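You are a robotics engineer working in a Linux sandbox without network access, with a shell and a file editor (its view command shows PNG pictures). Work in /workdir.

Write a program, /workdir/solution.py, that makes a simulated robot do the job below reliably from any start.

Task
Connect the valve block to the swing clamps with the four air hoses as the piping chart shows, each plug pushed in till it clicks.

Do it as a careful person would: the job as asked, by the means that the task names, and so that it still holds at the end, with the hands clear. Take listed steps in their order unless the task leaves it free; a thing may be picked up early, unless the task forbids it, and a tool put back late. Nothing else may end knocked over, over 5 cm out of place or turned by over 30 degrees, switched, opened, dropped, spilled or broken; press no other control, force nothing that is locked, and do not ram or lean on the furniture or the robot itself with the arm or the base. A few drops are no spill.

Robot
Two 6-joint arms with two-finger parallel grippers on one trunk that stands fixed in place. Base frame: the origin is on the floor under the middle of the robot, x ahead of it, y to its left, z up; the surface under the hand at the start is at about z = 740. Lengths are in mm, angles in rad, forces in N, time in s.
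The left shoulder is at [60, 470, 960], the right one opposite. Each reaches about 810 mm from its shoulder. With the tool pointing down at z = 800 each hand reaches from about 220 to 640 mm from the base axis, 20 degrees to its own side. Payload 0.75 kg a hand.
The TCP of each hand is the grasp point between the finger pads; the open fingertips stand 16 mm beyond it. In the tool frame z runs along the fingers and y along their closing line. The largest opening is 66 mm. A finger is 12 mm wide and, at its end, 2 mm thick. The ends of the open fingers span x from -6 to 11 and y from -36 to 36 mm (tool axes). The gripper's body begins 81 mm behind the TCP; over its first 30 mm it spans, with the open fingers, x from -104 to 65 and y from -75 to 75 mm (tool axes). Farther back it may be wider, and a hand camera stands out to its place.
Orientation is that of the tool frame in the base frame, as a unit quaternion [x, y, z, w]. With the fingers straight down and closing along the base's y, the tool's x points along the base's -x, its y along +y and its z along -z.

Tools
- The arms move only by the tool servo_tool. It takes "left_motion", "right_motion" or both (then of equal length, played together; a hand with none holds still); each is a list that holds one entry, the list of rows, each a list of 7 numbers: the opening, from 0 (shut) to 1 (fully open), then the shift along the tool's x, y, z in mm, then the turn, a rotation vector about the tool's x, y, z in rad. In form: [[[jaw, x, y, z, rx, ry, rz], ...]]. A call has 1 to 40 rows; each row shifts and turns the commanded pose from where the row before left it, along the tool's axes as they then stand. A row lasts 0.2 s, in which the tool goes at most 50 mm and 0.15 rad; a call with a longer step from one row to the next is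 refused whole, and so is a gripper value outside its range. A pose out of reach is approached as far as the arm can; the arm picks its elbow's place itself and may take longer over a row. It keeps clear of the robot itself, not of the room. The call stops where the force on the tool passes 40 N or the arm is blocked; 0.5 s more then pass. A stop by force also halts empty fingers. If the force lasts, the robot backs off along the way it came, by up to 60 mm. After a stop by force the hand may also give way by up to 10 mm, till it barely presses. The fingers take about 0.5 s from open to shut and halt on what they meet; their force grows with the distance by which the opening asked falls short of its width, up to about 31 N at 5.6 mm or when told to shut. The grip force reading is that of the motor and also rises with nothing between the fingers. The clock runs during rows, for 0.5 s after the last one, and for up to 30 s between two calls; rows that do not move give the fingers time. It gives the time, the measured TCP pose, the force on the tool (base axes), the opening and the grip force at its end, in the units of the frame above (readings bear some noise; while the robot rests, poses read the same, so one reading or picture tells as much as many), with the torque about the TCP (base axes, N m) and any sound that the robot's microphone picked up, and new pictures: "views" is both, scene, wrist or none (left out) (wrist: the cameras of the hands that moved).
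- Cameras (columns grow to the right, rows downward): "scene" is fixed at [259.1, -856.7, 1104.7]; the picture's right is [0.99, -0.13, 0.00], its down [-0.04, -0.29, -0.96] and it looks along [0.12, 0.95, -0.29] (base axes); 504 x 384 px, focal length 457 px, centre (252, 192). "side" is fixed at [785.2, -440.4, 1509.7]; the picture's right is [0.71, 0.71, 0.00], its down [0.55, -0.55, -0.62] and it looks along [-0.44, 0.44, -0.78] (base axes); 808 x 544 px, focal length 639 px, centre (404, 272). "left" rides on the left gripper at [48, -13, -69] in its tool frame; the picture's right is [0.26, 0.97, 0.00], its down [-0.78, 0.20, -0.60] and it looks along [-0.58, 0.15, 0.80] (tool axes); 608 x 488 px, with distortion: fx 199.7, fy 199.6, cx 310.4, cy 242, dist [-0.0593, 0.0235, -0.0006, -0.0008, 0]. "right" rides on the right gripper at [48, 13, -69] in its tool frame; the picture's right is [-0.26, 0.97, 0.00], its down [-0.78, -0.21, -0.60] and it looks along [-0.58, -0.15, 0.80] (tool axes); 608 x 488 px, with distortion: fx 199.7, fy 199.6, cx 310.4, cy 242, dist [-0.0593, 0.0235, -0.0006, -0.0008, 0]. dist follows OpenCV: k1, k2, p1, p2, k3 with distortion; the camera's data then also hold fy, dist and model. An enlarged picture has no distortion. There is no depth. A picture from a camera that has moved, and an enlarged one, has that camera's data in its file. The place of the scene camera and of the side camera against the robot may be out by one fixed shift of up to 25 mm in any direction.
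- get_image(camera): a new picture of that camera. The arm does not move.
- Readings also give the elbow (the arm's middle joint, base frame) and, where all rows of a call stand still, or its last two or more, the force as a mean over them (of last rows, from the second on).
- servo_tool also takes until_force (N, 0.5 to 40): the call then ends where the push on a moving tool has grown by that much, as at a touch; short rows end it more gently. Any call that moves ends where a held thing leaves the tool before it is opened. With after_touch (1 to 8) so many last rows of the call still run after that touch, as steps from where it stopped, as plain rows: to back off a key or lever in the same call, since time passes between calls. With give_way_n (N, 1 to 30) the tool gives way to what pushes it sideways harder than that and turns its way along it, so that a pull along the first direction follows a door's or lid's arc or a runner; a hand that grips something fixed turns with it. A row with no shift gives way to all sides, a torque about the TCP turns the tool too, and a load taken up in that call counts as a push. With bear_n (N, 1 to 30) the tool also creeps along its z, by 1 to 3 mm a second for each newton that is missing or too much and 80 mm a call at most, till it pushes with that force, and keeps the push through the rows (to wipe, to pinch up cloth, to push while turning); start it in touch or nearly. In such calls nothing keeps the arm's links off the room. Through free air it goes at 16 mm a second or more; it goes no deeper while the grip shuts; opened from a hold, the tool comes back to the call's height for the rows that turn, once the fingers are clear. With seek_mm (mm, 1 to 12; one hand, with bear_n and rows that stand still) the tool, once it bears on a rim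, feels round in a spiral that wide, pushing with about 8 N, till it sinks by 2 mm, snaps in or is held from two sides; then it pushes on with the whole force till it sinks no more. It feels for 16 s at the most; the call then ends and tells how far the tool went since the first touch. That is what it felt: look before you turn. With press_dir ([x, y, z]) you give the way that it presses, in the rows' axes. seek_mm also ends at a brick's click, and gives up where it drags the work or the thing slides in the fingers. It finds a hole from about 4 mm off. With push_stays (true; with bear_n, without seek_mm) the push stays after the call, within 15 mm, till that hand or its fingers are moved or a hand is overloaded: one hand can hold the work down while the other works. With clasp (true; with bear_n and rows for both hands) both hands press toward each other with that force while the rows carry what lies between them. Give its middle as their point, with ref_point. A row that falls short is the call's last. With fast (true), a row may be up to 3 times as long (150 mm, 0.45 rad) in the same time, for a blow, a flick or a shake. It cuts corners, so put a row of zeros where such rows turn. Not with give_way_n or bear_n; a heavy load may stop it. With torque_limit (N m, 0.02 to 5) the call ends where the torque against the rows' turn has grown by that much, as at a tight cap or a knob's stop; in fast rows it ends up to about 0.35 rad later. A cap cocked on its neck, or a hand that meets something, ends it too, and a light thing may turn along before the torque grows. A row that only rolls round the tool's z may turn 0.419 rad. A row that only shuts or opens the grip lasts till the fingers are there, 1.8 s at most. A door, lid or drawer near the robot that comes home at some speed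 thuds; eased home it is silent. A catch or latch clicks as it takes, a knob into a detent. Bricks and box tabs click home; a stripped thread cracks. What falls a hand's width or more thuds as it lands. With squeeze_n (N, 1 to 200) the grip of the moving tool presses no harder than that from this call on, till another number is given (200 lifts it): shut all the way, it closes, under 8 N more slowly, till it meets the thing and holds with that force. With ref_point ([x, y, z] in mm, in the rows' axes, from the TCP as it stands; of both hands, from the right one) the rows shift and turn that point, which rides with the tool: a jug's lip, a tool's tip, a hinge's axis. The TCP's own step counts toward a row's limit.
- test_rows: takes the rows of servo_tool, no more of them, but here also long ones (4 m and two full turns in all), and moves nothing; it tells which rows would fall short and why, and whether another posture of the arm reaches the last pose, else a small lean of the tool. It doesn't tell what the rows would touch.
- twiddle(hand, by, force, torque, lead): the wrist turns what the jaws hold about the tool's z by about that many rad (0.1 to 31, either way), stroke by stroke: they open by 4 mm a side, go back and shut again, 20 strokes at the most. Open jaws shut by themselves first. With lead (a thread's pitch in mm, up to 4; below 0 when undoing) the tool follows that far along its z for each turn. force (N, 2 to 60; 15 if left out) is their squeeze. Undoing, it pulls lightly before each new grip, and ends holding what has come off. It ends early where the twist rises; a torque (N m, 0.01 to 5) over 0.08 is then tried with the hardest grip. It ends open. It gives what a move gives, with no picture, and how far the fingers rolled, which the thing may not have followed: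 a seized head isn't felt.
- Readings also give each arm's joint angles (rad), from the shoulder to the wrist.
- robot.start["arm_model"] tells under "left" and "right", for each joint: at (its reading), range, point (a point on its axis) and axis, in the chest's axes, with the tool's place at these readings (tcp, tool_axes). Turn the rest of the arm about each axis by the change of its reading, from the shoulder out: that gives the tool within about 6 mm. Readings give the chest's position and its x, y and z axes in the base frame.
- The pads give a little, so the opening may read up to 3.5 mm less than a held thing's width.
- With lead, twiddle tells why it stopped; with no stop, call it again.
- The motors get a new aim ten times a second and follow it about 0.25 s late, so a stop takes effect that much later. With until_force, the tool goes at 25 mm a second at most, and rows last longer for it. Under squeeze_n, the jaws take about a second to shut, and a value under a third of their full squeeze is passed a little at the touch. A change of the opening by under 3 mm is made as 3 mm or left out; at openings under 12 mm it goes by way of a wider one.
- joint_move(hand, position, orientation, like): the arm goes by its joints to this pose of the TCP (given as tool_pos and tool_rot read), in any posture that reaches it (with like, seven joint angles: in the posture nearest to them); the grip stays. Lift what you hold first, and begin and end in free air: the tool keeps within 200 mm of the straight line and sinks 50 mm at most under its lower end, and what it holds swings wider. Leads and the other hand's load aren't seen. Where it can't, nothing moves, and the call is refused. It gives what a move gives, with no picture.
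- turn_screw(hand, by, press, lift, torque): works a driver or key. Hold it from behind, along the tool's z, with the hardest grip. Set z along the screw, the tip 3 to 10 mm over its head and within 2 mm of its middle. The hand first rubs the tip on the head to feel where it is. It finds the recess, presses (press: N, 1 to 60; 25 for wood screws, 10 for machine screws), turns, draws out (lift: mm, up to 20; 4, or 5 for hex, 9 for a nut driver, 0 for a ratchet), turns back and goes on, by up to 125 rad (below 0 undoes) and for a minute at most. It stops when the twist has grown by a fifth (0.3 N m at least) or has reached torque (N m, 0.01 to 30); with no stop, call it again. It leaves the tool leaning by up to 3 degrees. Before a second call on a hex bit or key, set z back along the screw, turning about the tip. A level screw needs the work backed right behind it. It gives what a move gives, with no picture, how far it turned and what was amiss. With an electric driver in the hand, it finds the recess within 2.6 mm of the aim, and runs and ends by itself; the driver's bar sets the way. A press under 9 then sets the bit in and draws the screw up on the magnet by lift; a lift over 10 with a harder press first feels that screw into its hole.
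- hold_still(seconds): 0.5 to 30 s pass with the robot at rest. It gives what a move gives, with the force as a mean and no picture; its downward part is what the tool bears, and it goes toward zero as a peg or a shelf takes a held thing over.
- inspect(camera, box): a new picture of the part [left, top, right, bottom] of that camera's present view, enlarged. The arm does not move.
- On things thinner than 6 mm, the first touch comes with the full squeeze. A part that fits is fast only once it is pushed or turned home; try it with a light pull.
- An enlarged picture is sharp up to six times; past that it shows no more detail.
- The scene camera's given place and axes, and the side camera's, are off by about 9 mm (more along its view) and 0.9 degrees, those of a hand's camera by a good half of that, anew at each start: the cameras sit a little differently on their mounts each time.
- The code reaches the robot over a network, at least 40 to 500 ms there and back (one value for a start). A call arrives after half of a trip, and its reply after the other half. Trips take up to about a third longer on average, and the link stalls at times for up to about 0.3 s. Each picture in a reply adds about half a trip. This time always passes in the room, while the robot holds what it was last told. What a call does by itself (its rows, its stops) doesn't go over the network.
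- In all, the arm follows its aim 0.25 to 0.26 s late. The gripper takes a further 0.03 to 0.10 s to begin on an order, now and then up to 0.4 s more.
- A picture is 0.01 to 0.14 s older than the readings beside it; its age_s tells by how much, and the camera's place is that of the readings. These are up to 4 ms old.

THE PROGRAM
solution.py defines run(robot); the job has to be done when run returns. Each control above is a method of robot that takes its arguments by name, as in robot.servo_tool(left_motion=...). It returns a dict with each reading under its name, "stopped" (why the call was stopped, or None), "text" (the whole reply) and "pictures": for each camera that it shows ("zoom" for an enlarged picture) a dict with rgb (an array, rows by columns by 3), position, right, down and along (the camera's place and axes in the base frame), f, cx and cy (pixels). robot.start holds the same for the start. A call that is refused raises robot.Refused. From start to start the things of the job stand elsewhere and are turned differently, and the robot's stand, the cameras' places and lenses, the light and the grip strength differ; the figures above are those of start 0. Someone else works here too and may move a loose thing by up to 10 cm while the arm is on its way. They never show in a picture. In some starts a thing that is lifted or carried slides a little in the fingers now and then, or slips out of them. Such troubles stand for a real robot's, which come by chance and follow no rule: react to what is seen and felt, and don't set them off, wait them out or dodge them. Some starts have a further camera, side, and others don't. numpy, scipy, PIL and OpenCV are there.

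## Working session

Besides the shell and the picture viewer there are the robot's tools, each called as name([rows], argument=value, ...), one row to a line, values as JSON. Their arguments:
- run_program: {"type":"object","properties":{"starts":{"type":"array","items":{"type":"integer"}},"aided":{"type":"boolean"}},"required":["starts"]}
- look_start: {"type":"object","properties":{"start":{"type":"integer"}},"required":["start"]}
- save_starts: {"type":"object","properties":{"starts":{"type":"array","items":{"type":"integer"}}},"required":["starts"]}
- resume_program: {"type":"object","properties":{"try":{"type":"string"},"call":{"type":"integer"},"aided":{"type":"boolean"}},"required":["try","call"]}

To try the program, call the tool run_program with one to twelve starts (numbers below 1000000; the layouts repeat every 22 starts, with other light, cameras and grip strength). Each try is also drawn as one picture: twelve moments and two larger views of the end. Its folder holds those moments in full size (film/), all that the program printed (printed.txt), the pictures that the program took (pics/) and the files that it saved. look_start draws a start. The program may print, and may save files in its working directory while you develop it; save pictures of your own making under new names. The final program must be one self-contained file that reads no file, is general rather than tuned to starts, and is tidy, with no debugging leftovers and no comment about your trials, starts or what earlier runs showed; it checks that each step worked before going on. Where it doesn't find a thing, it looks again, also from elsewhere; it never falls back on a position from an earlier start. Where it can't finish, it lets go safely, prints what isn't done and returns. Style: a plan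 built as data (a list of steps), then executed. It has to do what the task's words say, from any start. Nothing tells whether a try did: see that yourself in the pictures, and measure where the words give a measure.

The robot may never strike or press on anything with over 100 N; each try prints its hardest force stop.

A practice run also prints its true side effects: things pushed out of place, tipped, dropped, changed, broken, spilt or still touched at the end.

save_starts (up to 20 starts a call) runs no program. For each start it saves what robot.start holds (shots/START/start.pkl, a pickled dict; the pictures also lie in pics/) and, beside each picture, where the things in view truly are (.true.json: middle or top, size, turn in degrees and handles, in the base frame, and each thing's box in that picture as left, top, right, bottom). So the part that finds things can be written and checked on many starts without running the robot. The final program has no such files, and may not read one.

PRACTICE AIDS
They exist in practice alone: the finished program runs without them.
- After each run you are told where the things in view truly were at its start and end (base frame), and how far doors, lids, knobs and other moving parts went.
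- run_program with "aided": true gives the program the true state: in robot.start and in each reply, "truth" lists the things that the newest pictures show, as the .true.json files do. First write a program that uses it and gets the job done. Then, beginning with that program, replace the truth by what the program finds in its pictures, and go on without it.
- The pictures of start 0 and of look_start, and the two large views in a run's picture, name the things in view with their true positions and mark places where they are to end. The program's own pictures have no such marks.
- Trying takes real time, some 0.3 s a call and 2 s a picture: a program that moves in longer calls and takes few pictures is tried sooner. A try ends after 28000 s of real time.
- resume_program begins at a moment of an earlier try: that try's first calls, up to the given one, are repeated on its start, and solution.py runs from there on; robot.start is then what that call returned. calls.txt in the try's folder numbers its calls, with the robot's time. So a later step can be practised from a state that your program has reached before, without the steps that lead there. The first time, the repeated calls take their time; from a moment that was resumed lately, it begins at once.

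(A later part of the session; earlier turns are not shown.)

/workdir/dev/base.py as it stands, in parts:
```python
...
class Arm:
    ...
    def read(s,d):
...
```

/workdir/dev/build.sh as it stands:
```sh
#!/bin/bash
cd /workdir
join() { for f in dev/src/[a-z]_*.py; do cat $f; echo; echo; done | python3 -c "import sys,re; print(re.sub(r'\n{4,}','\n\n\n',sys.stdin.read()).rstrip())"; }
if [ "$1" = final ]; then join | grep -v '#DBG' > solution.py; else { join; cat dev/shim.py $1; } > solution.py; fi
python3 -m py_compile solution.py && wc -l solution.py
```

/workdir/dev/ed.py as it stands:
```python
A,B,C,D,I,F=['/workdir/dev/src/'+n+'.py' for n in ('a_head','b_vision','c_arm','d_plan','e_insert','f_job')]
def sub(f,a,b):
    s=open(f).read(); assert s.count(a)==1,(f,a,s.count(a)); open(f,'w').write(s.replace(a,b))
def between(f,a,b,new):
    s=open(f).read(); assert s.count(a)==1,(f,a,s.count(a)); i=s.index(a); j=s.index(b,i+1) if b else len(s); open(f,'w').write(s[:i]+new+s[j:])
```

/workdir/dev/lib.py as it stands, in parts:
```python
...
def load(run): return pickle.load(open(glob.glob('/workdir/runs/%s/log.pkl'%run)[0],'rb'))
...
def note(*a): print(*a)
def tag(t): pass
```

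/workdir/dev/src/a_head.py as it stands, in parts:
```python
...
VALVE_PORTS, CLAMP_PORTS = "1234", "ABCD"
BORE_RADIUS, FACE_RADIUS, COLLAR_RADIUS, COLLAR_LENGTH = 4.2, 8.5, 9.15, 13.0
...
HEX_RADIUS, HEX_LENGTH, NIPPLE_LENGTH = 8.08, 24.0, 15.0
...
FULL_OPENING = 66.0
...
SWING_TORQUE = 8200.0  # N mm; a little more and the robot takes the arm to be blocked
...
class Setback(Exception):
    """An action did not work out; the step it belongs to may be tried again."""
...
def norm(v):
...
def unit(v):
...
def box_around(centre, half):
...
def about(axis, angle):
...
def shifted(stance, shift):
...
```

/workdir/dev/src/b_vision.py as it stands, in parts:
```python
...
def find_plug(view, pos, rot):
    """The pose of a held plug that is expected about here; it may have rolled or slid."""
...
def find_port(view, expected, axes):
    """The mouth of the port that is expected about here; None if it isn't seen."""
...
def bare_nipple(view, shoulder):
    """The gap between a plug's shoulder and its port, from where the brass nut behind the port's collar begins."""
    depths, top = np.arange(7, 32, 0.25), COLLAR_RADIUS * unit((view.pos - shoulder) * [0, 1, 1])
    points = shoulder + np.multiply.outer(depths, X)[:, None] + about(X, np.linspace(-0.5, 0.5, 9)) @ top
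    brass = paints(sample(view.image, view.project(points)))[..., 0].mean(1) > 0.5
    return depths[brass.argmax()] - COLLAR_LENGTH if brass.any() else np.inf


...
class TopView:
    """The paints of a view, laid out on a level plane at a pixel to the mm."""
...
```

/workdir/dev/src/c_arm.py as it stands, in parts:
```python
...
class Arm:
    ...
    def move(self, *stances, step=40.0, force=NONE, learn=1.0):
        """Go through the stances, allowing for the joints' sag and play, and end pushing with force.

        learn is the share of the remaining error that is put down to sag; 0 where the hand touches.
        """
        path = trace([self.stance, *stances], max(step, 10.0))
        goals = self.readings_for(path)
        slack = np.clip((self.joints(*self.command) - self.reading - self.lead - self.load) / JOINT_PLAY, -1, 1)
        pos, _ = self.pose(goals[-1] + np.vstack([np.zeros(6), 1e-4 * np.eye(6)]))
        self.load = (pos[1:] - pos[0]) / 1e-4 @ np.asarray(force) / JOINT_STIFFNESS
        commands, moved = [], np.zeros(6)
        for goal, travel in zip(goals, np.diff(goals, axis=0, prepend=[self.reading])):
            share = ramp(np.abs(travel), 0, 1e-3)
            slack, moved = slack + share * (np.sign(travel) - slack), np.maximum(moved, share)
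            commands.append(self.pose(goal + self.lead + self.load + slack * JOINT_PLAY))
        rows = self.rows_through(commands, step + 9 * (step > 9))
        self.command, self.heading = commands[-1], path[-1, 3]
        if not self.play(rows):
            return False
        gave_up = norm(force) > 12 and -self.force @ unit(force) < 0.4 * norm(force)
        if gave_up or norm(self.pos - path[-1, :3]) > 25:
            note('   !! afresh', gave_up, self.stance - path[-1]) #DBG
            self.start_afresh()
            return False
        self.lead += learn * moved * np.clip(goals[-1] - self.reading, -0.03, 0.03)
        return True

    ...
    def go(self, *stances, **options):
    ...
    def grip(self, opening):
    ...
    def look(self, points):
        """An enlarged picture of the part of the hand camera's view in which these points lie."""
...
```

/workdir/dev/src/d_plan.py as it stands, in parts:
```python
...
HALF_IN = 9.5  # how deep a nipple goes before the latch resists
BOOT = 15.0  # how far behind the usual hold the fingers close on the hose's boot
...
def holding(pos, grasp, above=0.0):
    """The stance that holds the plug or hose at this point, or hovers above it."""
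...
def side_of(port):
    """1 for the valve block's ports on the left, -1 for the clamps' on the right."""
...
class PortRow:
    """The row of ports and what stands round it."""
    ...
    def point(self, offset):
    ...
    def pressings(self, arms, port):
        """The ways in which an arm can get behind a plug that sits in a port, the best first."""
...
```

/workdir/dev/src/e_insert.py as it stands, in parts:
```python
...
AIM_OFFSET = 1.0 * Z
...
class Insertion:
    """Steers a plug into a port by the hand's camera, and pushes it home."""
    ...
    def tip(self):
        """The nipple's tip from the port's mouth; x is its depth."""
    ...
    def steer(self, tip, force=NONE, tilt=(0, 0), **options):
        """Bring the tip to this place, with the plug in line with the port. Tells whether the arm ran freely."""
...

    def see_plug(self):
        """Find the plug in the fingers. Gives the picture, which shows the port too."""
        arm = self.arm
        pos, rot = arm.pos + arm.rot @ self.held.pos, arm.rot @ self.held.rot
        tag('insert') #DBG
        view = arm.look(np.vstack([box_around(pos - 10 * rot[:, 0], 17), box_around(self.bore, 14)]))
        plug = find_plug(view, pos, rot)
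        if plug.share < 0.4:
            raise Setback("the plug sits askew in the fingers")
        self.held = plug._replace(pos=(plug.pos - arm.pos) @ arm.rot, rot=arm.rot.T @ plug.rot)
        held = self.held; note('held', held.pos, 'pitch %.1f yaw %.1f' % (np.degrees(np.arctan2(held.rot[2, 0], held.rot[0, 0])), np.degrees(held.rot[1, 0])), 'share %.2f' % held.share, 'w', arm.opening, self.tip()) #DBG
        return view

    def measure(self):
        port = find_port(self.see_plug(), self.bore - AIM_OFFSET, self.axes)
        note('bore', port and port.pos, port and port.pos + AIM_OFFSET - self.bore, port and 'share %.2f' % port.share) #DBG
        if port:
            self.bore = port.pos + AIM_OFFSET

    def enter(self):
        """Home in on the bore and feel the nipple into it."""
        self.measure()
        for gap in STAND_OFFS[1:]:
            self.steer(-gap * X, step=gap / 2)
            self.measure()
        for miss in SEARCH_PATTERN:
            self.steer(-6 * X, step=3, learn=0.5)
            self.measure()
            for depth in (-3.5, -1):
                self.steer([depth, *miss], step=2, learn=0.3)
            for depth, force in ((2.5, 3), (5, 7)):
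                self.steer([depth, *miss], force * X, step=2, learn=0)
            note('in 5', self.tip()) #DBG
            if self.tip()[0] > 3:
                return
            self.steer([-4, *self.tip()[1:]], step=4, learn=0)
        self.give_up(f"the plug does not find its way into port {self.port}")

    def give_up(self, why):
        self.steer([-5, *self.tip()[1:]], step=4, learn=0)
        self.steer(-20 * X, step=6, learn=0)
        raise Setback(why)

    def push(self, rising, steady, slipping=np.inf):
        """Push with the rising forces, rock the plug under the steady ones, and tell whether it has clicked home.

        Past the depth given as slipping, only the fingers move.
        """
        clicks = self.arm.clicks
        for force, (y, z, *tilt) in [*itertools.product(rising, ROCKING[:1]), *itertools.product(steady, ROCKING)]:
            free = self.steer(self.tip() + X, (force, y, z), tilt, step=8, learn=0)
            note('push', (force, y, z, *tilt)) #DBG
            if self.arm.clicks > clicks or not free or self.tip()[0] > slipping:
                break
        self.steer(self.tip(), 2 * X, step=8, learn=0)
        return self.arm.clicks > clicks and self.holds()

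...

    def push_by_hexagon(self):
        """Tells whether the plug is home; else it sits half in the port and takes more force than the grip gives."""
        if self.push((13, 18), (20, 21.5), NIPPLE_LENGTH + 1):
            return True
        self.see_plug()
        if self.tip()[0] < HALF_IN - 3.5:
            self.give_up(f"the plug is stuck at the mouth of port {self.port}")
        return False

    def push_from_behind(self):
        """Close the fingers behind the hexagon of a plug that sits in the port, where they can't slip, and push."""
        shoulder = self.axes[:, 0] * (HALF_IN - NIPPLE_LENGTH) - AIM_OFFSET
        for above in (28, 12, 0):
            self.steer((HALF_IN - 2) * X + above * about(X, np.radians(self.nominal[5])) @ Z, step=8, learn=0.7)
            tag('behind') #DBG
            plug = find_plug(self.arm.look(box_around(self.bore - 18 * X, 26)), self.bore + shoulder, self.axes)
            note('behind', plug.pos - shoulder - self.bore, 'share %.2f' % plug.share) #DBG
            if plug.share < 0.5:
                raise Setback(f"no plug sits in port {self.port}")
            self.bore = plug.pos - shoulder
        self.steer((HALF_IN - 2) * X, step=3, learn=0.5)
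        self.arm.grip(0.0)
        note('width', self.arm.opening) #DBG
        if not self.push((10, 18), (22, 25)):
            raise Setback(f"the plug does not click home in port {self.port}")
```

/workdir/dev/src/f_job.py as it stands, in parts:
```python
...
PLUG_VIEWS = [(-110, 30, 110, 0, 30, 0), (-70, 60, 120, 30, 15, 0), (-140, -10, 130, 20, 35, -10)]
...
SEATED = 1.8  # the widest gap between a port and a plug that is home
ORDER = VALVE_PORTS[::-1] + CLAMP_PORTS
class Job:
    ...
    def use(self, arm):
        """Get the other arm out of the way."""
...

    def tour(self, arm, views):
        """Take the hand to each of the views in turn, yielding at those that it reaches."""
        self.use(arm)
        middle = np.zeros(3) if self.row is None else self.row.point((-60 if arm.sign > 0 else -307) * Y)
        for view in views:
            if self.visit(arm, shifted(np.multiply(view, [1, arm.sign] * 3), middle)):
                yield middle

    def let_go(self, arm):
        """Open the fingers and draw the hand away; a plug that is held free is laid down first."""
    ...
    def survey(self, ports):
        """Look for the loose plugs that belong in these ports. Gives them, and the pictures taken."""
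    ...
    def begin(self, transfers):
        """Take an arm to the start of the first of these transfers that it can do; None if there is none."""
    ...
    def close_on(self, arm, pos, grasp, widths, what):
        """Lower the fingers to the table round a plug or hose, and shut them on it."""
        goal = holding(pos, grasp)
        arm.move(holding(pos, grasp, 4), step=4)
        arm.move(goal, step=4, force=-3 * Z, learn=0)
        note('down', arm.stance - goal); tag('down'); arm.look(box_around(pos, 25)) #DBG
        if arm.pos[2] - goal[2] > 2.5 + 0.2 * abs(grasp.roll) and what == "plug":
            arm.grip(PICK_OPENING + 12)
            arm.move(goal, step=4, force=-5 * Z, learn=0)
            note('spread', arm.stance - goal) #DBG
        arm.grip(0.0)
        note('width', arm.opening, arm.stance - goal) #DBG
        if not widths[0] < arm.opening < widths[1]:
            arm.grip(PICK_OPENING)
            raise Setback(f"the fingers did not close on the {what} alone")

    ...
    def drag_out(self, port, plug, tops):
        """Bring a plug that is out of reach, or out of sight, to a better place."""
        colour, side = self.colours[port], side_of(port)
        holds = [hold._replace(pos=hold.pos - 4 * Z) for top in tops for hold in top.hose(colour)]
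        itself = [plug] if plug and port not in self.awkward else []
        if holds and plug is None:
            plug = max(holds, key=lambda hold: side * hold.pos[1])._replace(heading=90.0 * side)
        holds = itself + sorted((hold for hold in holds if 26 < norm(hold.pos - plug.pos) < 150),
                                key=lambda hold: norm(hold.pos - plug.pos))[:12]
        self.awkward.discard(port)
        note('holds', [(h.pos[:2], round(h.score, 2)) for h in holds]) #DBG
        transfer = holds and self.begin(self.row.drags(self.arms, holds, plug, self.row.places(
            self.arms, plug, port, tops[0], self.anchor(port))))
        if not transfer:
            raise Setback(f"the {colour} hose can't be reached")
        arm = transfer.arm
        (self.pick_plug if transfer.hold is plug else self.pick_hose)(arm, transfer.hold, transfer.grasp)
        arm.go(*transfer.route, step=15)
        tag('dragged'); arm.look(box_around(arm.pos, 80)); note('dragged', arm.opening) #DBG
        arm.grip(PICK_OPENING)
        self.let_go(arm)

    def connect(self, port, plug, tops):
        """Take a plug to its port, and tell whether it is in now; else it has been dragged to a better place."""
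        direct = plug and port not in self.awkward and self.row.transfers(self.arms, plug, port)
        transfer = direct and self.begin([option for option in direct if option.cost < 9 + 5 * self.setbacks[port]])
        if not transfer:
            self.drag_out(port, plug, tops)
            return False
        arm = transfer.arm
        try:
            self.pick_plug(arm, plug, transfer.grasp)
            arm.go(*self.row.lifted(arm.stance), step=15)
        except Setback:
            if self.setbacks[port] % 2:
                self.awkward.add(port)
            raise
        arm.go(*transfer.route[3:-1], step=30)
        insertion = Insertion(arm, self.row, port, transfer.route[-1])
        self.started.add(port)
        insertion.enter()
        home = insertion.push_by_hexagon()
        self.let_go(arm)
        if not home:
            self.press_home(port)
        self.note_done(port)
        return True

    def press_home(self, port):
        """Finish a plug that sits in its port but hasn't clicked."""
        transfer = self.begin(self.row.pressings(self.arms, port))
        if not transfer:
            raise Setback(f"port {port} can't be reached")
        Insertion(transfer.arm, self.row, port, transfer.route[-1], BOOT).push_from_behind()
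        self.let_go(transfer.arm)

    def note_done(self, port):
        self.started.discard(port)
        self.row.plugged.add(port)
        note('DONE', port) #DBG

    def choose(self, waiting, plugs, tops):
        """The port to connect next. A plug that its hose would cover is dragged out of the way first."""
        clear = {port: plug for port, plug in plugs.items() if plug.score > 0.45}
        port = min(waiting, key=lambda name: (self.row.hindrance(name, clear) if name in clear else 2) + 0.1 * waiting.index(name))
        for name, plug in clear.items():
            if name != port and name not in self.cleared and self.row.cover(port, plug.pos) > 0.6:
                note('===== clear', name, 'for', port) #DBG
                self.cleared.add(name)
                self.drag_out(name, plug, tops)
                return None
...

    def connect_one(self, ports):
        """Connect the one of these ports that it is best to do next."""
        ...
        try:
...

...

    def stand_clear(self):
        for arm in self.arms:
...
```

View /workdir/v/a.png

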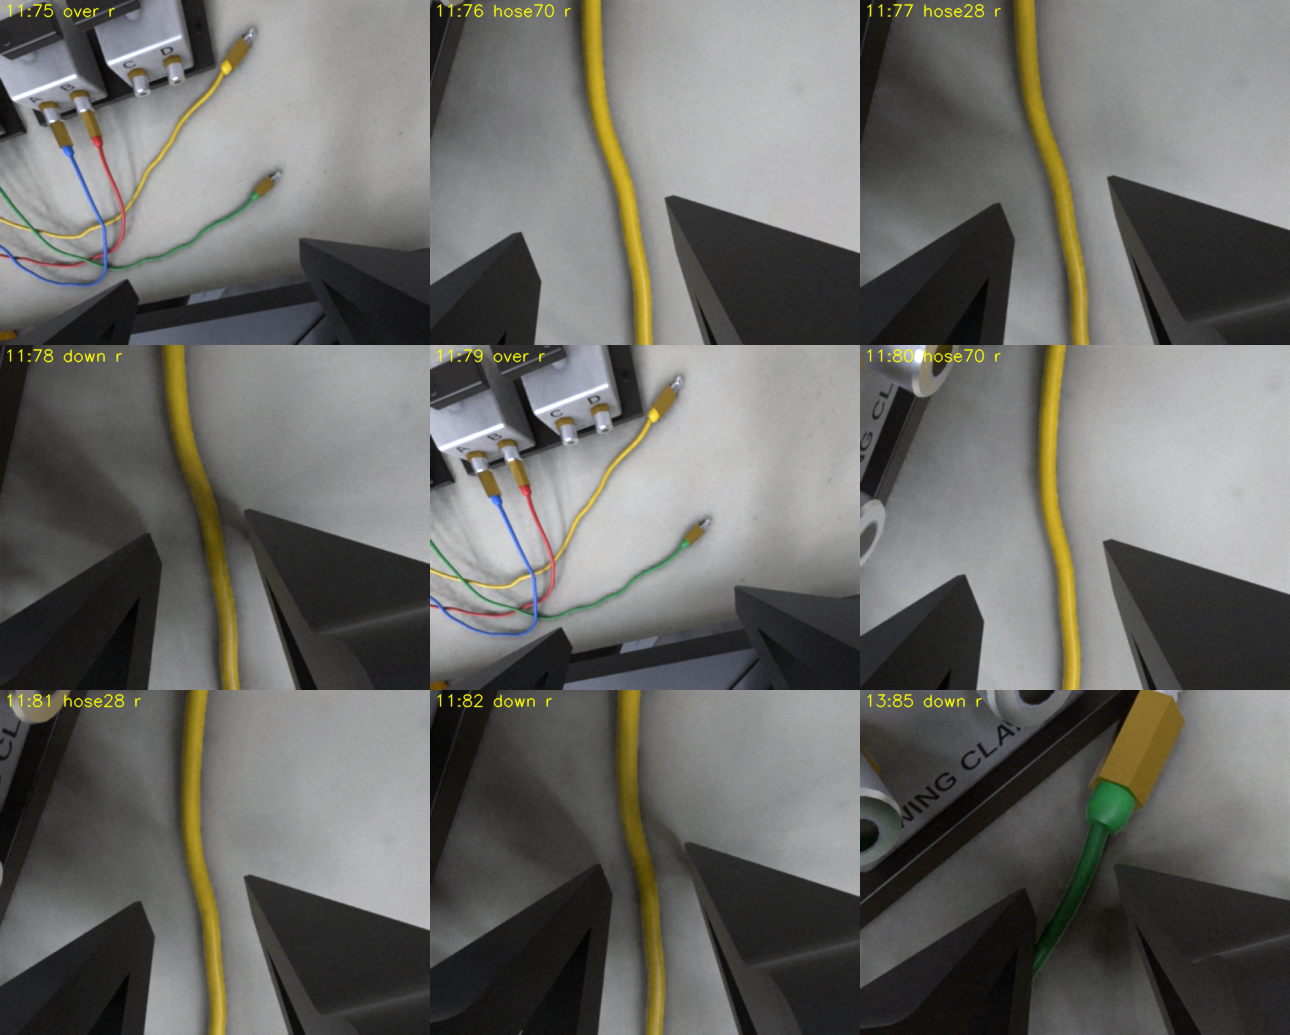

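```bash
cd /workdir; cat > /tmp/e.py <<'EOF'
exec(open('/workdir/dev/ed.py').read())
sub(C,'''        gave_up = norm(force) > 12 and -self.force @ unit(force) < 0.4 * norm(force)
''','''        asked, felt = np.cross(self.pos - self.shoulder, [force, -self.force])[:, 2]
        gave_up = abs(asked) > SWING_TORQUE / 2 and felt / asked < 0.4
''')
between(I,"            for depth, force in ((2.5, 3)","    def give_up",'''            for depth, force in ((2.5, 3), (5, 7)):
                self.steer([depth, *miss], force * X, step=2, learn=0)
            note('in 5', self.tip()) #DBG
            if self.tip()[0] > 3:
                self.steer(self.tip() + X, 13 * X - Z, step=8, learn=0)
            if self.tip()[0] > HALF_IN - 3:
                return
            self.steer([-4, *self.tip()[1:]], step=4, learn=0)
        self.steer(-20 * X, step=6, learn=0)
        raise Setback(f"the plug does not find its way into port {self.port}")

''')
between(I,"    def give_up","    def push(self","")
between(I,"    def push_by_hexagon","    def push_from_behind",'''    def push_by_hexagon(self):
        """Tells whether the plug is home; else it sits half in the port and takes more force than the grip gives."""
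        return self.push([18], [20, 21.5], NIPPLE_LENGTH + 1)

''')
sub(I,"self.push((10, 18), (22, 25))","self.push([10, 18], [22, 25])")
between(I,"    def see_plug(self):","    def enter",'''    def measure(self):
        """Find the plug in the fingers, and the port, in one picture."""
        arm = self.arm
        pos, rot = arm.pos + arm.rot @ self.held.pos, arm.rot @ self.held.rot
        tag('insert') #DBG
        view = arm.look(np.vstack([box_around(pos - 10 * rot[:, 0], 17), box_around(self.bore, 14)]))
        plug, port = find_plug(view, pos, rot), find_port(view, self.bore - AIM_OFFSET, self.axes)
        if plug.share < 0.4:
            raise Setback("the plug sits askew in the fingers")
        self.held = plug._replace(pos=(plug.pos - arm.pos) @ arm.rot, rot=arm.rot.T @ plug.rot)
        held = self.held; note('held', held.pos, 'pitch %.1f yaw %.1f' % (np.degrees(np.arctan2(held.rot[2, 0], held.rot[0, 0])), np.degrees(held.rot[1, 0])), 'share %.2f' % held.share, 'w', arm.opening, self.tip()) #DBG
        note('bore', port and port.pos, port and port.pos + AIM_OFFSET - self.bore, port and 'share %.2f' % port.share) #DBG
        if port:
            self.bore = port.pos + AIM_OFFSET

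''')
between(I,"    def push_from_behind",None,'''    def get_behind(self):
        """Close the fingers behind the hexagon of the plug in the port, where they can't slip. False if there is none."""
        shoulder = self.axes[:, 0] * (HALF_IN - NIPPLE_LENGTH) - AIM_OFFSET
        for above in (28, 12, 0):
            self.steer((HALF_IN - 2) * X + above * about(X, np.radians(self.nominal[5])) @ Z, step=8, learn=0.7)
            tag('behind') #DBG
            plug = find_plug(self.arm.look(box_around(self.bore - 18 * X, 26)), self.bore + shoulder, self.axes)
            note('behind', plug.pos - shoulder - self.bore, 'share %.2f' % plug.share) #DBG
            if plug.share < 0.5:
                return False
            self.bore = plug.pos - shoulder
        self.steer((HALF_IN - 2) * X, step=3, learn=0.5)
        self.arm.grip(0.0)
        note('width', self.arm.opening) #DBG
        return True

    def push_from_behind(self):
        return self.push([10, 18], [22, 25])
''')
sub(F,'''    def tour(self, arm, views):
        """Take the hand to each of the views in turn, yielding at those that it reaches."""
        self.use(arm)
        middle = np.zeros(3) if self.row is None else self.row.point((-60 if arm.sign > 0 else -307) * Y)
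''','''    def tour(self, arm, views, side=None):
        """Take the hand to each of the views in turn, yielding at those that it reaches."""
        self.use(arm)
        middle = np.zeros(3) if self.row is None else self.row.point((-60 if (side or arm.sign) > 0 else -307) * Y)
''')
sub(F,'''            note('spread', arm.stance - goal) #DBG
''','''            note('spread', arm.stance - goal) #DBG
        if arm.pos[2] - goal[2] > 4:
            arm.move(shifted(goal, (arm.pos[2] - goal[2]) * Z), step=4, force=-Z, learn=0)
''')
sub(F,'''        arm.go(*transfer.route, step=15)
        tag('dragged')''','''        height = max(0.0, arm.pos[2] - holding(transfer.hold.pos, transfer.grasp)[2])
        arm.go(*shifted(np.array(transfer.route), height * Z), step=15)
        tag('dragged')''')
between(F,"        self.started.add(port)\n        insertion.enter()","    def choose",'''        insertion.enter()
        self.started.add(port)
        if insertion.push_by_hexagon():
            self.note_done(port)
        self.let_go(arm)
        return True

    def press_home(self, port):
        """Finish a plug that sits in its port but hasn't clicked."""
        note('===== started', port) #DBG
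        transfer = self.begin(self.row.pressings(self.arms, port)[self.setbacks[port] % 3:])
        if not transfer:
            raise Setback(f"port {port} can't be reached")
        insertion = Insertion(transfer.arm, self.row, port, transfer.route[-1], BOOT)
        if not insertion.get_behind():
            self.started.discard(port)
            self.check([port])
            raise Setback(f"no plug is seen in port {port}")
        if not insertion.push_from_behind():
            raise Setback(f"the plug does not click home in port {port}")
        self.note_done(port)
        self.let_go(transfer.arm)

    def note_done(self, port):
        self.started.discard(port)
        self.row.plugged.add(port)
        note('DONE', port) #DBG

''')
between(F,"    def connect_one(self, ports):","    def stand_clear",'''    def bring(self, port, plug, tops):
        """Get a plug into its port, by way of better places on the table if need be."""
        note('=====', port, self.colours[port]) #DBG
        for _ in range(3):
            if self.connect(port, plug, tops):
                return
            plugs, tops = self.survey([port])
            plug = plugs.get(port)
        raise Setback(f"the {self.colours[port]} plug stays out of reach")

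    def connect_one(self, ports):
        """Connect the one of these ports that it is best to do next."""
        waiting = [port for port in ORDER if port in ports and port not in self.row.plugged]
        waiting = [port for port in waiting if self.setbacks[port] // 3 == min(self.setbacks[name] // 3 for name in waiting)]
        port = next((port for port in waiting if port in self.started), None)
        try:
            while waiting and not port:
                plugs, tops = self.survey(waiting)
                port = self.choose(waiting, plugs, tops)
                if port:
                    self.bring(port, plugs.get(port), tops)
            if port in self.started:
                self.press_home(port)
        except Setback:
            self.setbacks[port] += 1
            raise

    def see_gaps(self, ports):
        """How far the right plug stands out of each of these ports on one side, as far as seen; inf for an empty port."""
        side, gaps = side_of(ports[0]), {}
        for arm in self.arms[::side]:
            if arm.jaw < FULL_OPENING:
                arm.grip(FULL_OPENING)
            for middle in self.tour(arm, PLUG_VIEWS, side):
                tag('plugged') #DBG
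                view = arm.look(box_around(middle - 20 * X, [45, 100, 0]))
                plugs = TopView(view, middle - 20 * X, (45, 100)).plugs(1)
                for port in ports:
                    seat = self.row.port(port, HEX_LENGTH / 2 + 2)
                    seen = [bare_nipple(view, find_plug(view, plug.pos + HEX_LENGTH / 2 * X, self.row.axes).pos) for plug in plugs
                            if plug.colour == self.colours[port] and norm(plug.pos - seat) < 12 and abs(plug.heading) < 25]
                    if seen or find_port(view, self.row.port(port), self.row.axes):
                        gaps[port] = min([*seen, gaps.get(port, np.inf)])
                note('plugged', gaps) #DBG
                if all(gaps.get(port, np.inf) <= SEATED for port in ports):
                    return gaps
            if len(gaps) == len(ports):
                break
        return gaps

    def check(self, ports):
        """See that each port holds the plug that the chart names, right home. One that doesn't is done again."""
        for port, gap in self.see_gaps(ports).items():
            if gap <= SEATED:
                self.note_done(port)
                continue
            note('SETBACK check a b', port) #DBG
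            self.row.plugged.discard(port)
            (self.started.add if gap < np.inf else self.started.discard)(port)

''')
sub(B,"    return depths[brass.argmax()] - COLLAR_LENGTH if brass.any() else np.inf","    return depths[brass.argmax() if brass.any() else -1] - COLLAR_LENGTH")
sub(F,'''            self.started.discard(port)
            self.check([port])
            raise Setback(f"no plug is seen in port {port}")''','''            self.let_go(transfer.arm)
            self.check([port])
            raise Setback(f"the plug in port {port} is not made out")''')
sub(F,"        note('DONE', port) #DBG\n","")
sub(F,'''        if insertion.push_by_hexagon():
            self.note_done(port)
''','''        if insertion.push_by_hexagon():
            self.note_done(port)
            note('DONE', port) #DBG
''')
sub(F,'''        self.note_done(port)
        self.let_go(transfer.arm)
''','''        self.note_done(port)
        note('DONE', port) #DBG
        self.let_go(transfer.arm)
''')
EOF
python3 /tmp/e.py; dev/build.sh; cat > dev/t19.py <<'EOF'
exec(open('/workdir/dev/lib.py').read())
# does find_port fire on occupied ports, and on empty ones?
for d in sorted(glob.glob('runs/03[28]*')):
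    L=load(d.split('/')[-1]); S=pickle.load(open(d+'/states.pkl','rb')); row=PortRow(np.zeros(3)); vars(row).update(S[max(k for k in S if k!='start')]['row'])
    print(d[-7:],[''.join(p for p in (VALVE_PORTS if e['side']=='left' else CLAMP_PORTS) if find_port(view(e),row.port(p),row.axes)) for e in L if e['tag']=='plugged'])
EOF
python3 dev/t19.py
```

```text
1418 solution.py
start10 ['', '4']
_start4 ['', '']
_start6 ['', '']
_start7 ['', '']
_start8 ['', '']
_start9 ['', '']
start11 ['', '']
start12 ['', '']
start13 ['', '']
start14 ['']
start15 ['', '']
start16 ['CD', 'BCD', 'CD', '', '', '', '', '']
```

run_program(starts=[17,18,19,20,21,22])

```text
start 17: the program ran to its end; ended at 531 s after 436 calls; force stops 0; side effects: none; picture: runs/039_start17/film.png
truly, at the start (base frame, mm): red air hose middle [443.0, -175.0, 743.0]; red hose plug middle [477.0, 68.0, 747.0], turned 28.0 degrees; red hose plug middle [408.0, -418.0, 747.0], turned 29.0 degrees; blue air hose middle [272.0, -119.0, 743.0]; blue hose plug middle [264.0, 126.0, 747.0], turned 26.0 degrees; blue hose plug middle [284.0, -365.0, 747.0], turned 51.0 degrees; yellow air hose middle [436.0, -44.0, 744.0]; yellow hose plug middle [453.0, 201.0, 747.0], turned 75.0 degrees; yellow hose plug middle [429.0, -289.0, 747.0], turned -89.0 degrees; green air hose middle [356.0, -90.0, 743.0]; green hose plug middle [378.0, 155.0, 747.0], turned 147.0 degrees; green hose plug middle [335.0, -334.0, 747.0], turned 149.0 degrees
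truly, at the end (base frame, mm): red air hose middle [376.0, -60.0, 762.0]; red hose plug middle [485.0, 85.0, 785.0], turned -82.0 degrees; red hose plug middle [485.0, -190.0, 785.0], turned 68.0 degrees; blue air hose middle [362.0, -56.0, 767.0]; blue hose plug middle [485.0, 45.0, 785.0], turned -115.0 degrees; blue hose plug middle [485.0, -150.0, 785.0], turned -34.0 degrees; yellow air hose middle [382.0, -145.0, 762.0]; yellow hose plug middle [485.0, 5.0, 785.0], turned -88.0 degrees; yellow hose plug middle [485.0, -300.0, 785.0], turned 82.0 degrees; green air hose middle [367.0, -140.0, 763.0]; green hose plug middle [485.0, -35.0, 785.0], turned -89.0 degrees; green hose plug middle [485.0, -260.0, 785.0], turned 85.0 degrees; ramp shoe middle [430.0, -710.0, 759.0], turned 90.0 degrees; flat shoe middle [530.0, -710.0, 759.0], turned -86.0 degrees
All four hoses are connected.

start 18: the program ran to its end; ended at 696 s after 495 calls; force stops 0; side effects: none; picture: runs/039_start18/film.png
truly, at the start (base frame, mm): red air hose middle [447.0, -80.0, 746.0]; red hose plug middle [524.0, 153.0, 747.0], turned 165.0 degrees; red hose plug middle [392.0, -318.0, 747.0], turned -7.0 degrees; blue air hose middle [306.0, -112.0, 743.0]; blue hose plug middle [353.0, 128.0, 747.0], turned 13.0 degrees; blue hose plug middle [263.0, -354.0, 747.0], turned 38.0 degrees; yellow air hose middle [425.0, -101.0, 743.0]; yellow hose plug middle [431.0, 144.0, 747.0], turned 30.0 degrees; yellow hose plug middle [439.0, -345.0, 747.0], turned 152.0 degrees; green air hose middle [341.0, -277.0, 743.0]; green hose plug middle [338.0, -31.0, 747.0], turned 153.0 degrees; green hose plug middle [346.0, -522.0, 747.0], turned 155.0 degrees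; piping chart middle [762.0, -102.0, 873.0], turned -99.0 degrees
truly, at the end (base frame, mm): red air hose middle [377.0, -156.0, 763.0]; red hose plug middle [485.0, -15.0, 785.0], turned 90.0 degrees; red hose plug middle [485.0, -290.0, 785.0], turned 91.0 degrees; blue air hose middle [362.0, -158.0, 764.0]; blue hose plug middle [485.0, -55.0, 785.0], turned -90.0 degrees; blue hose plug middle [485.0, -250.0, 785.0], turned -88.0 degrees; yellow air hose middle [381.0, -245.0, 766.0]; yellow hose plug middle [485.0, -95.0, 785.0], turned -75.0 degrees; yellow hose plug middle [485.0, -400.0, 785.0], turned 89.0 degrees; green air hose middle [367.0, -238.0, 764.0]; green hose plug middle [485.0, -135.0, 785.0], turned -98.0 degrees; green hose plug middle [485.0, -360.0, 785.0], turned -88.0 degrees
All four hoses are connected.

start 19: the program ran to its end; ended at 727 s after 469 calls; force stops 0; side effects: none; picture: runs/039_start19/film.png
truly, at the start (base frame, mm): red air hose middle [381.0, -120.0, 743.0]; red hose plug middle [383.0, 125.0, 747.0], turned 51.0 degrees; red hose plug middle [379.0, -365.0, 747.0], turned 22.0 degrees; blue air hose middle [389.0, 5.0, 745.0]; blue hose plug middle [339.0, 244.0, 747.0], turned 12.0 degrees; blue hose plug middle [448.0, -233.0, 747.0], turned -79.0 degrees; yellow air hose middle [431.0, -168.0, 743.0]; yellow hose plug middle [431.0, 76.0, 747.0], turned -169.0 degrees; yellow hose plug middle [431.0, -413.0, 747.0], turned -170.0 degrees; green air hose middle [310.0, 17.0, 743.0]; green hose plug middle [287.0, 261.0, 747.0], turned 157.0 degrees; green hose plug middle [334.0, -228.0, 747.0], turned 160.0 degrees; piping chart middle [770.0, -1.0, 873.0], turned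 -97.0 degrees
truly, at the end (base frame, mm): red air hose middle [376.0, -59.0, 761.0]; red hose plug middle [485.0, 85.0, 785.0], turned -73.0 degrees; red hose plug middle [486.0, -190.0, 785.0], turned -91.0 degrees; blue air hose middle [363.0, -57.0, 763.0]; blue hose plug middle [485.0, 45.0, 785.0], turned -91.0 degrees; blue hose plug middle [485.0, -150.0, 785.0], turned 1.0 degrees; yellow air hose middle [386.0, -138.0, 766.0]; yellow hose plug middle [485.0, 5.0, 785.0], turned -94.0 degrees; yellow hose plug middle [485.0, -300.0, 785.0], turned -89.0 degrees; green air hose middle [365.0, -142.0, 768.0]; green hose plug middle [485.0, -35.0, 785.0], turned -90.0 degrees; green hose plug middle [485.0, -260.0, 785.0], turned -90.0 degrees; ramp shoe middle [430.0, -710.0, 759.0], turned 90.0 degrees; flat shoe middle [530.0, -710.0, 759.0], turned -86.0 degrees
All four hoses are connected.

start 20: the program ran to its end; ended at 1104 s after 689 calls; force stops 4, the hardest at 42 N; side effects: none; picture: runs/039_start20/film.png
truly, at the start (base frame, mm): red air hose middle [308.0, 22.0, 743.0]; red hose plug middle [302.0, 264.0, 747.0], turned -30.0 degrees; red hose plug middle [307.0, -221.0, 747.0], turned 7.0 degrees; blue air hose middle [223.0, 16.0, 743.0]; blue hose plug middle [212.0, 261.0, 747.0], turned 27.0 degrees; blue hose plug middle [238.0, -230.0, 747.0], turned 52.0 degrees; yellow air hose middle [376.0, 11.0, 743.0]; yellow hose plug middle [343.0, 255.0, 747.0], turned 56.0 degrees; yellow hose plug middle [413.0, -231.0, 747.0], turned 145.0 degrees; green air hose middle [355.0, -79.0, 744.0]; green hose plug middle [282.0, 155.0, 747.0], turned -139.0 degrees; green hose plug middle [393.0,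 -318.0, 747.0], turned 36.0 degrees; piping chart middle [719.0, 57.0, 873.0], turned -78.0 degrees
truly, at the end (base frame, mm): red air hose middle [328.0, -17.0, 762.0]; red hose plug middle [435.0, 135.0, 785.0], turned 86.0 degrees; red hose plug middle [435.0, -140.0, 785.0], turned 94.0 degrees; blue air hose middle [312.0, -7.0, 766.0]; blue hose plug middle [435.0, 95.0, 785.0], turned -90.0 degrees; blue hose plug middle [435.0, -100.0, 785.0], turned -89.0 degrees; yellow air hose middle [333.0, -97.0, 761.0]; yellow hose plug middle [435.0, 55.0, 785.0], turned 89.0 degrees; yellow hose plug middle [435.0, -250.0, 785.0], turned 91.0 degrees; green air hose middle [323.0, -72.0, 764.0]; green hose plug middle [435.0, 15.0, 785.0], turned 68.0 degrees; green hose plug middle [434.0, -210.0, 784.0], turned 90.0 degrees; ramp shoe middle [380.0, -660.0, 759.0], turned 90.0 degrees
connect a clamp port: the fingers did not close on the plug alone
connect a clamp port: the fingers did not close on the plug alone
connect a clamp port: the green plug is no longer where it was
connect a clamp port: the green plug is no longer where it was
All four hoses are connected.

start 21: the program ran to its end; ended at 721 s after 571 calls; force stops 0; side effects: none; picture: runs/039_start21/film.png
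truly, at the start (base frame, mm): red air hose middle [422.0, -236.0, 745.0]; red hose plug middle [465.0, 1.0, 747.0], turned 161.0 degrees; red hose plug middle [393.0, -473.0, 747.0], turned 177.0 degrees; blue air hose middle [310.0, -62.0, 743.0]; blue hose plug middle [317.0, 183.0, 747.0], turned 25.0 degrees; blue hose plug middle [308.0, -307.0, 747.0], turned 35.0 degrees; yellow air hose middle [436.0, -197.0, 743.0]; yellow hose plug middle [418.0, 47.0, 747.0], turned 36.0 degrees; yellow hose plug middle [475.0, -439.0, 747.0], turned 131.0 degrees; green air hose middle [333.0, -167.0, 744.0]; green hose plug middle [301.0, 76.0, 747.0], turned -73.0 degrees; green hose plug middle [350.0, -413.0, 747.0], turned 135.0 degrees
truly, at the end (base frame, mm): red air hose middle [375.0, -111.0, 764.0]; red hose plug middle [485.0, 35.0, 785.0], turned -89.0 degrees; red hose plug middle [485.0, -240.0, 785.0], turned 109.0 degrees; blue air hose middle [363.0, -109.0, 766.0]; blue hose plug middle [485.0, -5.0, 785.0], turned -90.0 degrees; blue hose plug middle [485.0, -200.0, 785.0], turned 89.0 degrees; yellow air hose middle [379.0, -194.0, 770.0]; yellow hose plug middle [485.0, -45.0, 785.0], turned -89.0 degrees; yellow hose plug middle [485.0, -350.0, 785.0], turned -90.0 degrees; green air hose middle [370.0, -188.0, 762.0]; green hose plug middle [485.0, -85.0, 785.0], turned -90.0 degrees; green hose plug middle [485.0, -310.0, 784.0], turned -92.0 degrees
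connect a clamp port: the right arm was stopped on its way
connect a clamp port: the plug has slipped out of the fingers
All four hoses are connected.

start 22: the program ran to its end; ended at 567 s after 453 calls; force stops 0; side effects: none; picture: runs/039_start22/film.png
truly, at the start (base frame, mm): red air hose middle [419.0, -2.0, 743.0]; red hose plug middle [458.0, 240.0, 747.0], turned 63.0 degrees; red hose plug middle [381.0, -244.0, 747.0], turned 33.0 degrees; blue air hose middle [336.0, -2.0, 745.0]; blue hose plug middle [371.0, 239.0, 747.0], turned 44.0 degrees; blue hose plug middle [281.0, -242.0, 747.0], turned -95.0 degrees; yellow air hose middle [452.0, -127.0, 744.0]; yellow hose plug middle [410.0, 114.0, 747.0], turned -71.0 degrees; yellow hose plug middle [475.0, -371.0, 747.0], turned 70.0 degrees; green air hose middle [310.0, -125.0, 743.0]; green hose plug middle [306.0, 118.0, 747.0], turned -174.0 degrees; green hose plug middle [317.0, -368.0, 747.0], turned 158.0 degrees; piping chart middle [749.0, -70.0, 873.0], turned -89.0 degrees
truly, at the end (base frame, mm): red air hose middle [376.0, -59.0, 762.0]; red hose plug middle [485.0, 85.0, 785.0], turned 137.0 degrees; red hose plug middle [485.0, -190.0, 785.0], turned -37.0 degrees; blue air hose middle [363.0, -57.0, 762.0]; blue hose plug middle [485.0, 45.0, 785.0], turned 134.0 degrees; blue hose plug middle [485.0, -150.0, 785.0], turned 88.0 degrees; yellow air hose middle [382.0, -148.0, 762.0]; yellow hose plug middle [485.0, 5.0, 785.0], turned -90.0 degrees; yellow hose plug middle [485.0, -300.0, 785.0], turned 87.0 degrees; green air hose middle [366.0, -139.0, 769.0]; green hose plug middle [485.0, -35.0, 785.0], turned -89.0 degrees; green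 hose plug middle [485.0, -260.0, 785.0], turned -90.0 degrees; ramp shoe middle [430.0, -710.0, 759.0], turned 90.0 degrees; flat shoe middle [530.0, -710.0, 759.0], turned -86.0 degrees
connect a clamp port: the right arm was stopped on its way
All four hoses are connected.
```

```bash
cd /workdir; python3 dev/sum.py 039 | cut -c1-260
```

```text
## 039_start17
   3 yellow c60 p15 l 1.6 h88 p30 r0 w14.3/2.7 in7.7 F20,0,4,0,0 pull0.1 ok
   1 red c105 p25 *l 8.8 h84 p0 r-14 w12.5/1.2 l 0.0 h64 p30 r0 w14.3/2.1 in5.4 F20,0,-1,0,0 pull0.1 ok
   4 green c170 p41 l 2.9 h84 p30 r0 w14.3/1. in5.4 F20,0,-1,0,0 pull0.2 ok
   2 blue c212 p51 l 0.2 h92 p30 r0 w14.3/2.4 in5.2 F20,0,-1,0,0 pull0.1 ok
   A blue c257 p61 r 0.0 h-88 p30 r0 w14.3/2.5 in4.9 F20,0,-1,0,0 pull0.2 ok
   B red c301 p71 r 0.0 h-80 p30 r0 w14.3/0.9 in5.1 F20,0,-1,0,0 pull0.1 ok
   D yellow c343 p81 r 0.2 h-52 p30 r0 w14.3/2.2 in7.4 F18,0,-1,0,0 pull0.2 ok
   C green c384 p91 r 0.5 h-60 p30 r0 w14.3/2.5 in8.1 F20,0,-1,0,0 pull0.2 ok
   plugged {'A': -2.25, 'B': -1.75, 'C': -1.75, 'D': -2.25}
   plugged {'1': -1.5, '2': -2.25, '3': -2.25, '4': -1.75}
## 039_start18
   4 green c60 p15 *l 5.9 h268 p20 r0 w14.5/4.8 r 0.3 h44 p30 r0 w14.5/1.2 in6. F20,0,0,0,3 pull-0.0 ok
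   1 red c133 p31 l 5.9 h72 p25 r-10 w14.0/5.5 in0.7 in5. F20,0,0,0,3 pull0.3 ok
   3 yellow c187 p42 l 8.7 h88 p30 r-10 w13.5/6. in7.6 F20,0,-1,0,0 pull0.1 ok
   2 blue c232 p52 l 4.1 h80 p30 r0 w14.5/1.9 in7.3 F20,0,-1,0,0 pull0.3 ok
   A blue c285 p65 r 8.4 h-68 p25 r-20 w12.5/5.6 in5.1 F20,0,4,0,0 pull0.3 ok
   B red c338 p78 r 0.2 h-52 p30 r0 w14.5/5.3 in8. F20,0,-1,0,0 pull0.1 ok
   D yellow c383 p88 r 2.8 h-40 p25 r0 w14.2/1.8 in5.4 | started D c419 p96 PRESS r 1.4 h-1 p25.0 r-20.0 w9.8 F22,0,-1,0,0 pull0.3 ok
   C green c446 p101 r 4.9 h-56 p30 r-10 w14.0/2.7 in8.4 F18,0,-1,0,0 pull0.0 ok
   plugged {'A': -2.0, 'B': -1.5, 'C': -1.75, 'D': -2.0}
   plugged {'1': -2.25, '2': -2.5, '3': -2.25, '4': -1.75}
## 039_start19
   4 green c66 p17 l 2.4 h92 p30 r0 w14.3/1.7 in7.2 F20,0,-1,0,0 pull0.1 ok
   3 yellow c108 p27 *l 3.5 h280 p20 r0 w14.3/0.3 l 1.2 h100 p30 r0 w14.3/1.1 in7.6 F20,0,4,0,0 pull0.5 ok
   2 blue c176 p43 l 0.2 h96 p30 r0 w14.3/1.9 in5.2 F20,0,0,0,3 pull0.1 ok
   1 red c220 p53 l 1.1 h92 p25 r0 w14.3/0.5 in5.4 F20,0,-1,0,0 pull0.1 ok
   A blue c263 p63 r 0.0 h-36 p30 r0 w14.3/0.6 in0.3 in7.6 F20,0,0,0,3 pull0.3 ok
   B red c314 p74 r 0.0 h-88 p30 r0 w14.3/0.9 in5.4 | started B c350 p82 PRESS r 0.0 h-0 p25.0 r0.0 w9.6 F22,0,-1,0,0 pull0.2 ok
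   C green c377 p87 r 0.2 h-40 p30 r0 w14.3/0.7 in7.7 F20,0,-1,0,0 pull0.1 ok
   D yellow c419 p97 r 0.6 h-88 p30 r0 w14.3/1.1 in5.6 F20,0,-1,0,0 pull0.1 ok
   plugged {'A': -1.75, 'B': -1.5, 'C': -1.75, 'D': -2.25}
   plugged {'1': -1.75, '2': -2.25, '3': -2.25, '4': -1.75}
## 039_start20
   4 green c66 p17 l 0.7 h108 p30 r0 w14.5/0.9 in8.3 F20,0,4,0,0 pull0.1 ok
   3 yellow c112 p28 l 0.0 h100 p30 r0 w14.5/2.5 in4.5 F20,0,4,0,0 pull0.0 ok
   2 blue c160 p39 *l 11.1 h143 p40 r0 w3.5/5.8 l 0.0 h152 p30 r0 w14.5/1.2 in0.1 in4.8 F20,0,0,0,3 pull0.2 ok
   1 red c233 p55 l 0.0 h96 p30 r0 w14.5/1.4 in5. | started 1 c269 p63 PRESS l 0.0 h0 p30.0 r0.0 w9.9 F22,0,-1,0,0 pull0.3 ok
   A blue c297 p68 *r 20.7 h-143 p40 r-14 w3.5/6.7 r 0.0 h-84 p30 r0 !stopped in row 4 (right hand): the force on the tool pass w0.0/15.2 -> c341 p77 port the fingers did not close on the plug alone
   A blue c347 p78 r 0.0 h-80 p30 r0 !stopped in row 1 (right hand): the force on the tool pass w26.0/1.6 -> c364 p82 port the fingers did not close on the plug alone
   A blue c370 p83 *r 5.6 h-84 p20 r0 w3.5/4.2 r 2.8 h-88 p30 r-10 w13.6/2.6 in1. in2.3 in5. F20,0,6,0,0 pull0.1 ok
   B red c452 p100 r 0.0 h-60 p30 r0 w14.7/1. in7.6 F20,0,-1,0,0 pull0.2 ok
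   C green c500 p112 *r 11.0 h-112 p0 r14 -> c510 p115 port the green plug is no longer where it was
   C green c522 p118 *r 11.2 h-112 p0 r14 -> c532 p121 port the green plug is no longer where it was
   C green c544 p124 *r 11.3 h-112 p0 r14 w14.0/-1.3 r 0.1 h-112 p30 r0 w14.5/1.4 in1.4 in4.9 F20,0,-1,0,0 pull0.1 ok
   D yellow c616 p141 r 5.2 h-36 p25 r10 !stopped in row 4 (right hand): the force on the tool pass !stopped in row 6 (right hand): the force on the tool pass w13.8/5.7 in5.2 | started D c654 p149 PRESS r 0.2 h0 p30.0 r-10.0 w9.9 F22,0,-1,0,0 pull0.6 ok
   plugged {'A': -1.5, 'B': -1.5, 'C': 0.75, 'D': -2.25}
   plugged {'1': -2.0, '2': -2.5, '3': -2.25, '4': -1.75}
## 039_start21
   4 green c60 p15 *l 7.7 h108 p20 r0 w14.4/-0.6 l 5.1 h104 p30 r0 w14.4/0.9 in7.4 F20,0,0,0,3 pull0.1 ok
   3 yellow c127 p31 *l 3.5 h272 p20 r0 w14.4/-0.3 l 3.1 h56 p30 r0 w14.4/1.9 in7.8 F20,0,0,0,3 pull0.1 ok
   1 red c195 p47 *l 11.3 h248 p0 r14 w13.7/1. l 0.3 h48 p30 r0 w14.4/0.9 in4.8 F20,0,0,0,3 pull0.2 ok
   2 blue c262 p63 l 1.3 h84 p30 r0 w14.4/2.3 in8. F20,0,4,0,0 pull0.2 ok
   A blue c306 p73 r 0.0 h-80 p30 r0 w14.4/0.9 !stopped in row 7 (right hand): the held thing left the to -> c321 p77 port the right arm was stopped on its way
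   A blue c328 p78 r 0.0 h-60 p30 r0 w14.8/0.5 in7.1 F20,0,0,0,3 pull0.0 ok
   B red c372 p88 r 0.1 h-56 p30 r0 w14.4/5.6 in5.6 !stopped in row 3 (right hand): the held thing left the to F20,0,-1,0,0 -> c406 p96 port the plug has slipped out of the fingers
   started B c409 p96 PRESS r 0.1 h0 p30.0 r0.0 w9.5 F22,0,-1,0,0 pull0.1 ok
   C green c436 p101 *r 12.1 h-31 p40 r0 w3.4/6.1 r 0.2 h-56 p30 r0 w14.4/0.7 in5.4 F20,0,4,0,0 pull0.2 ok
   D yellow c501 p116 r 2.9 h-32 p25 r0 w14.4/1. in5.5 | started D c536 p124 PRESS r 0.2 h0 p25.0 r-10.0 w9.5 F22,0,-1,0,0 pull0.2 ok
   plugged {'A': -2.0, 'B': -2.25, 'C': 0.25, 'D': -2.25}
   plugged {'1': -2.0, '2': -2.5, '3': -2.5, '4': -2.0}
## 039_start22
   4 green c60 p15 l 2.4 h84 p30 r0 w14.4/1.1 in7.8 F20,0,-1,0,0 pull0.2 ok
   3 yellow c102 p25 l 5.6 h108 p20 r0 w14.4/-0. in5.8 F20,0,-1,0,0 pull0.1 ok
   1 red c144 p35 l 0.0 h84 p30 r0 w14.4/1.9 in5.4 F20,0,-1,0,0 pull0.2 ok
   2 blue c186 p45 l 0.1 h84 p30 r0 w14.3/1.8 in5.2 F20,0,4,0,0 pull0.1 ok
   A blue c230 p55 r 0.0 h-104 p30 r0 w14.4/5.7 in5.7 | started A c268 p63 PRESS r 0.0 h-0 p30.0 r0.0 w9.6 F22,0,-1,0,0 pull0.3 ok
   B red c295 p68 r 0.0 h-64 p30 r0 w14.4/0.9 !stopped in row 6 (right hand): the held thing left the to -> c311 p72 port the right arm was stopped on its way
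   B red c318 p73 r 0.0 h-60 p30 r0 w14.6/1.1 in5.3 F20,0,-1,0,0 pull0.2 ok
   D yellow c360 p83 r 2.6 h-64 p25 r10 w14.4/1.9 in5. F20,0,-1,0,0 pull0.3 ok
   C green c402 p93 r 1.7 h-64 p30 r-10 w14.2/4.7 in5.4 F20,0,-1,0,0 pull0.5 ok
   plugged {'A': -2.0, 'B': -1.5, 'C': -1.25, 'D': -2.25}
   plugged {'1': -1.5, '2': -2.25, '3': -2.25, '4': -1.75}
```

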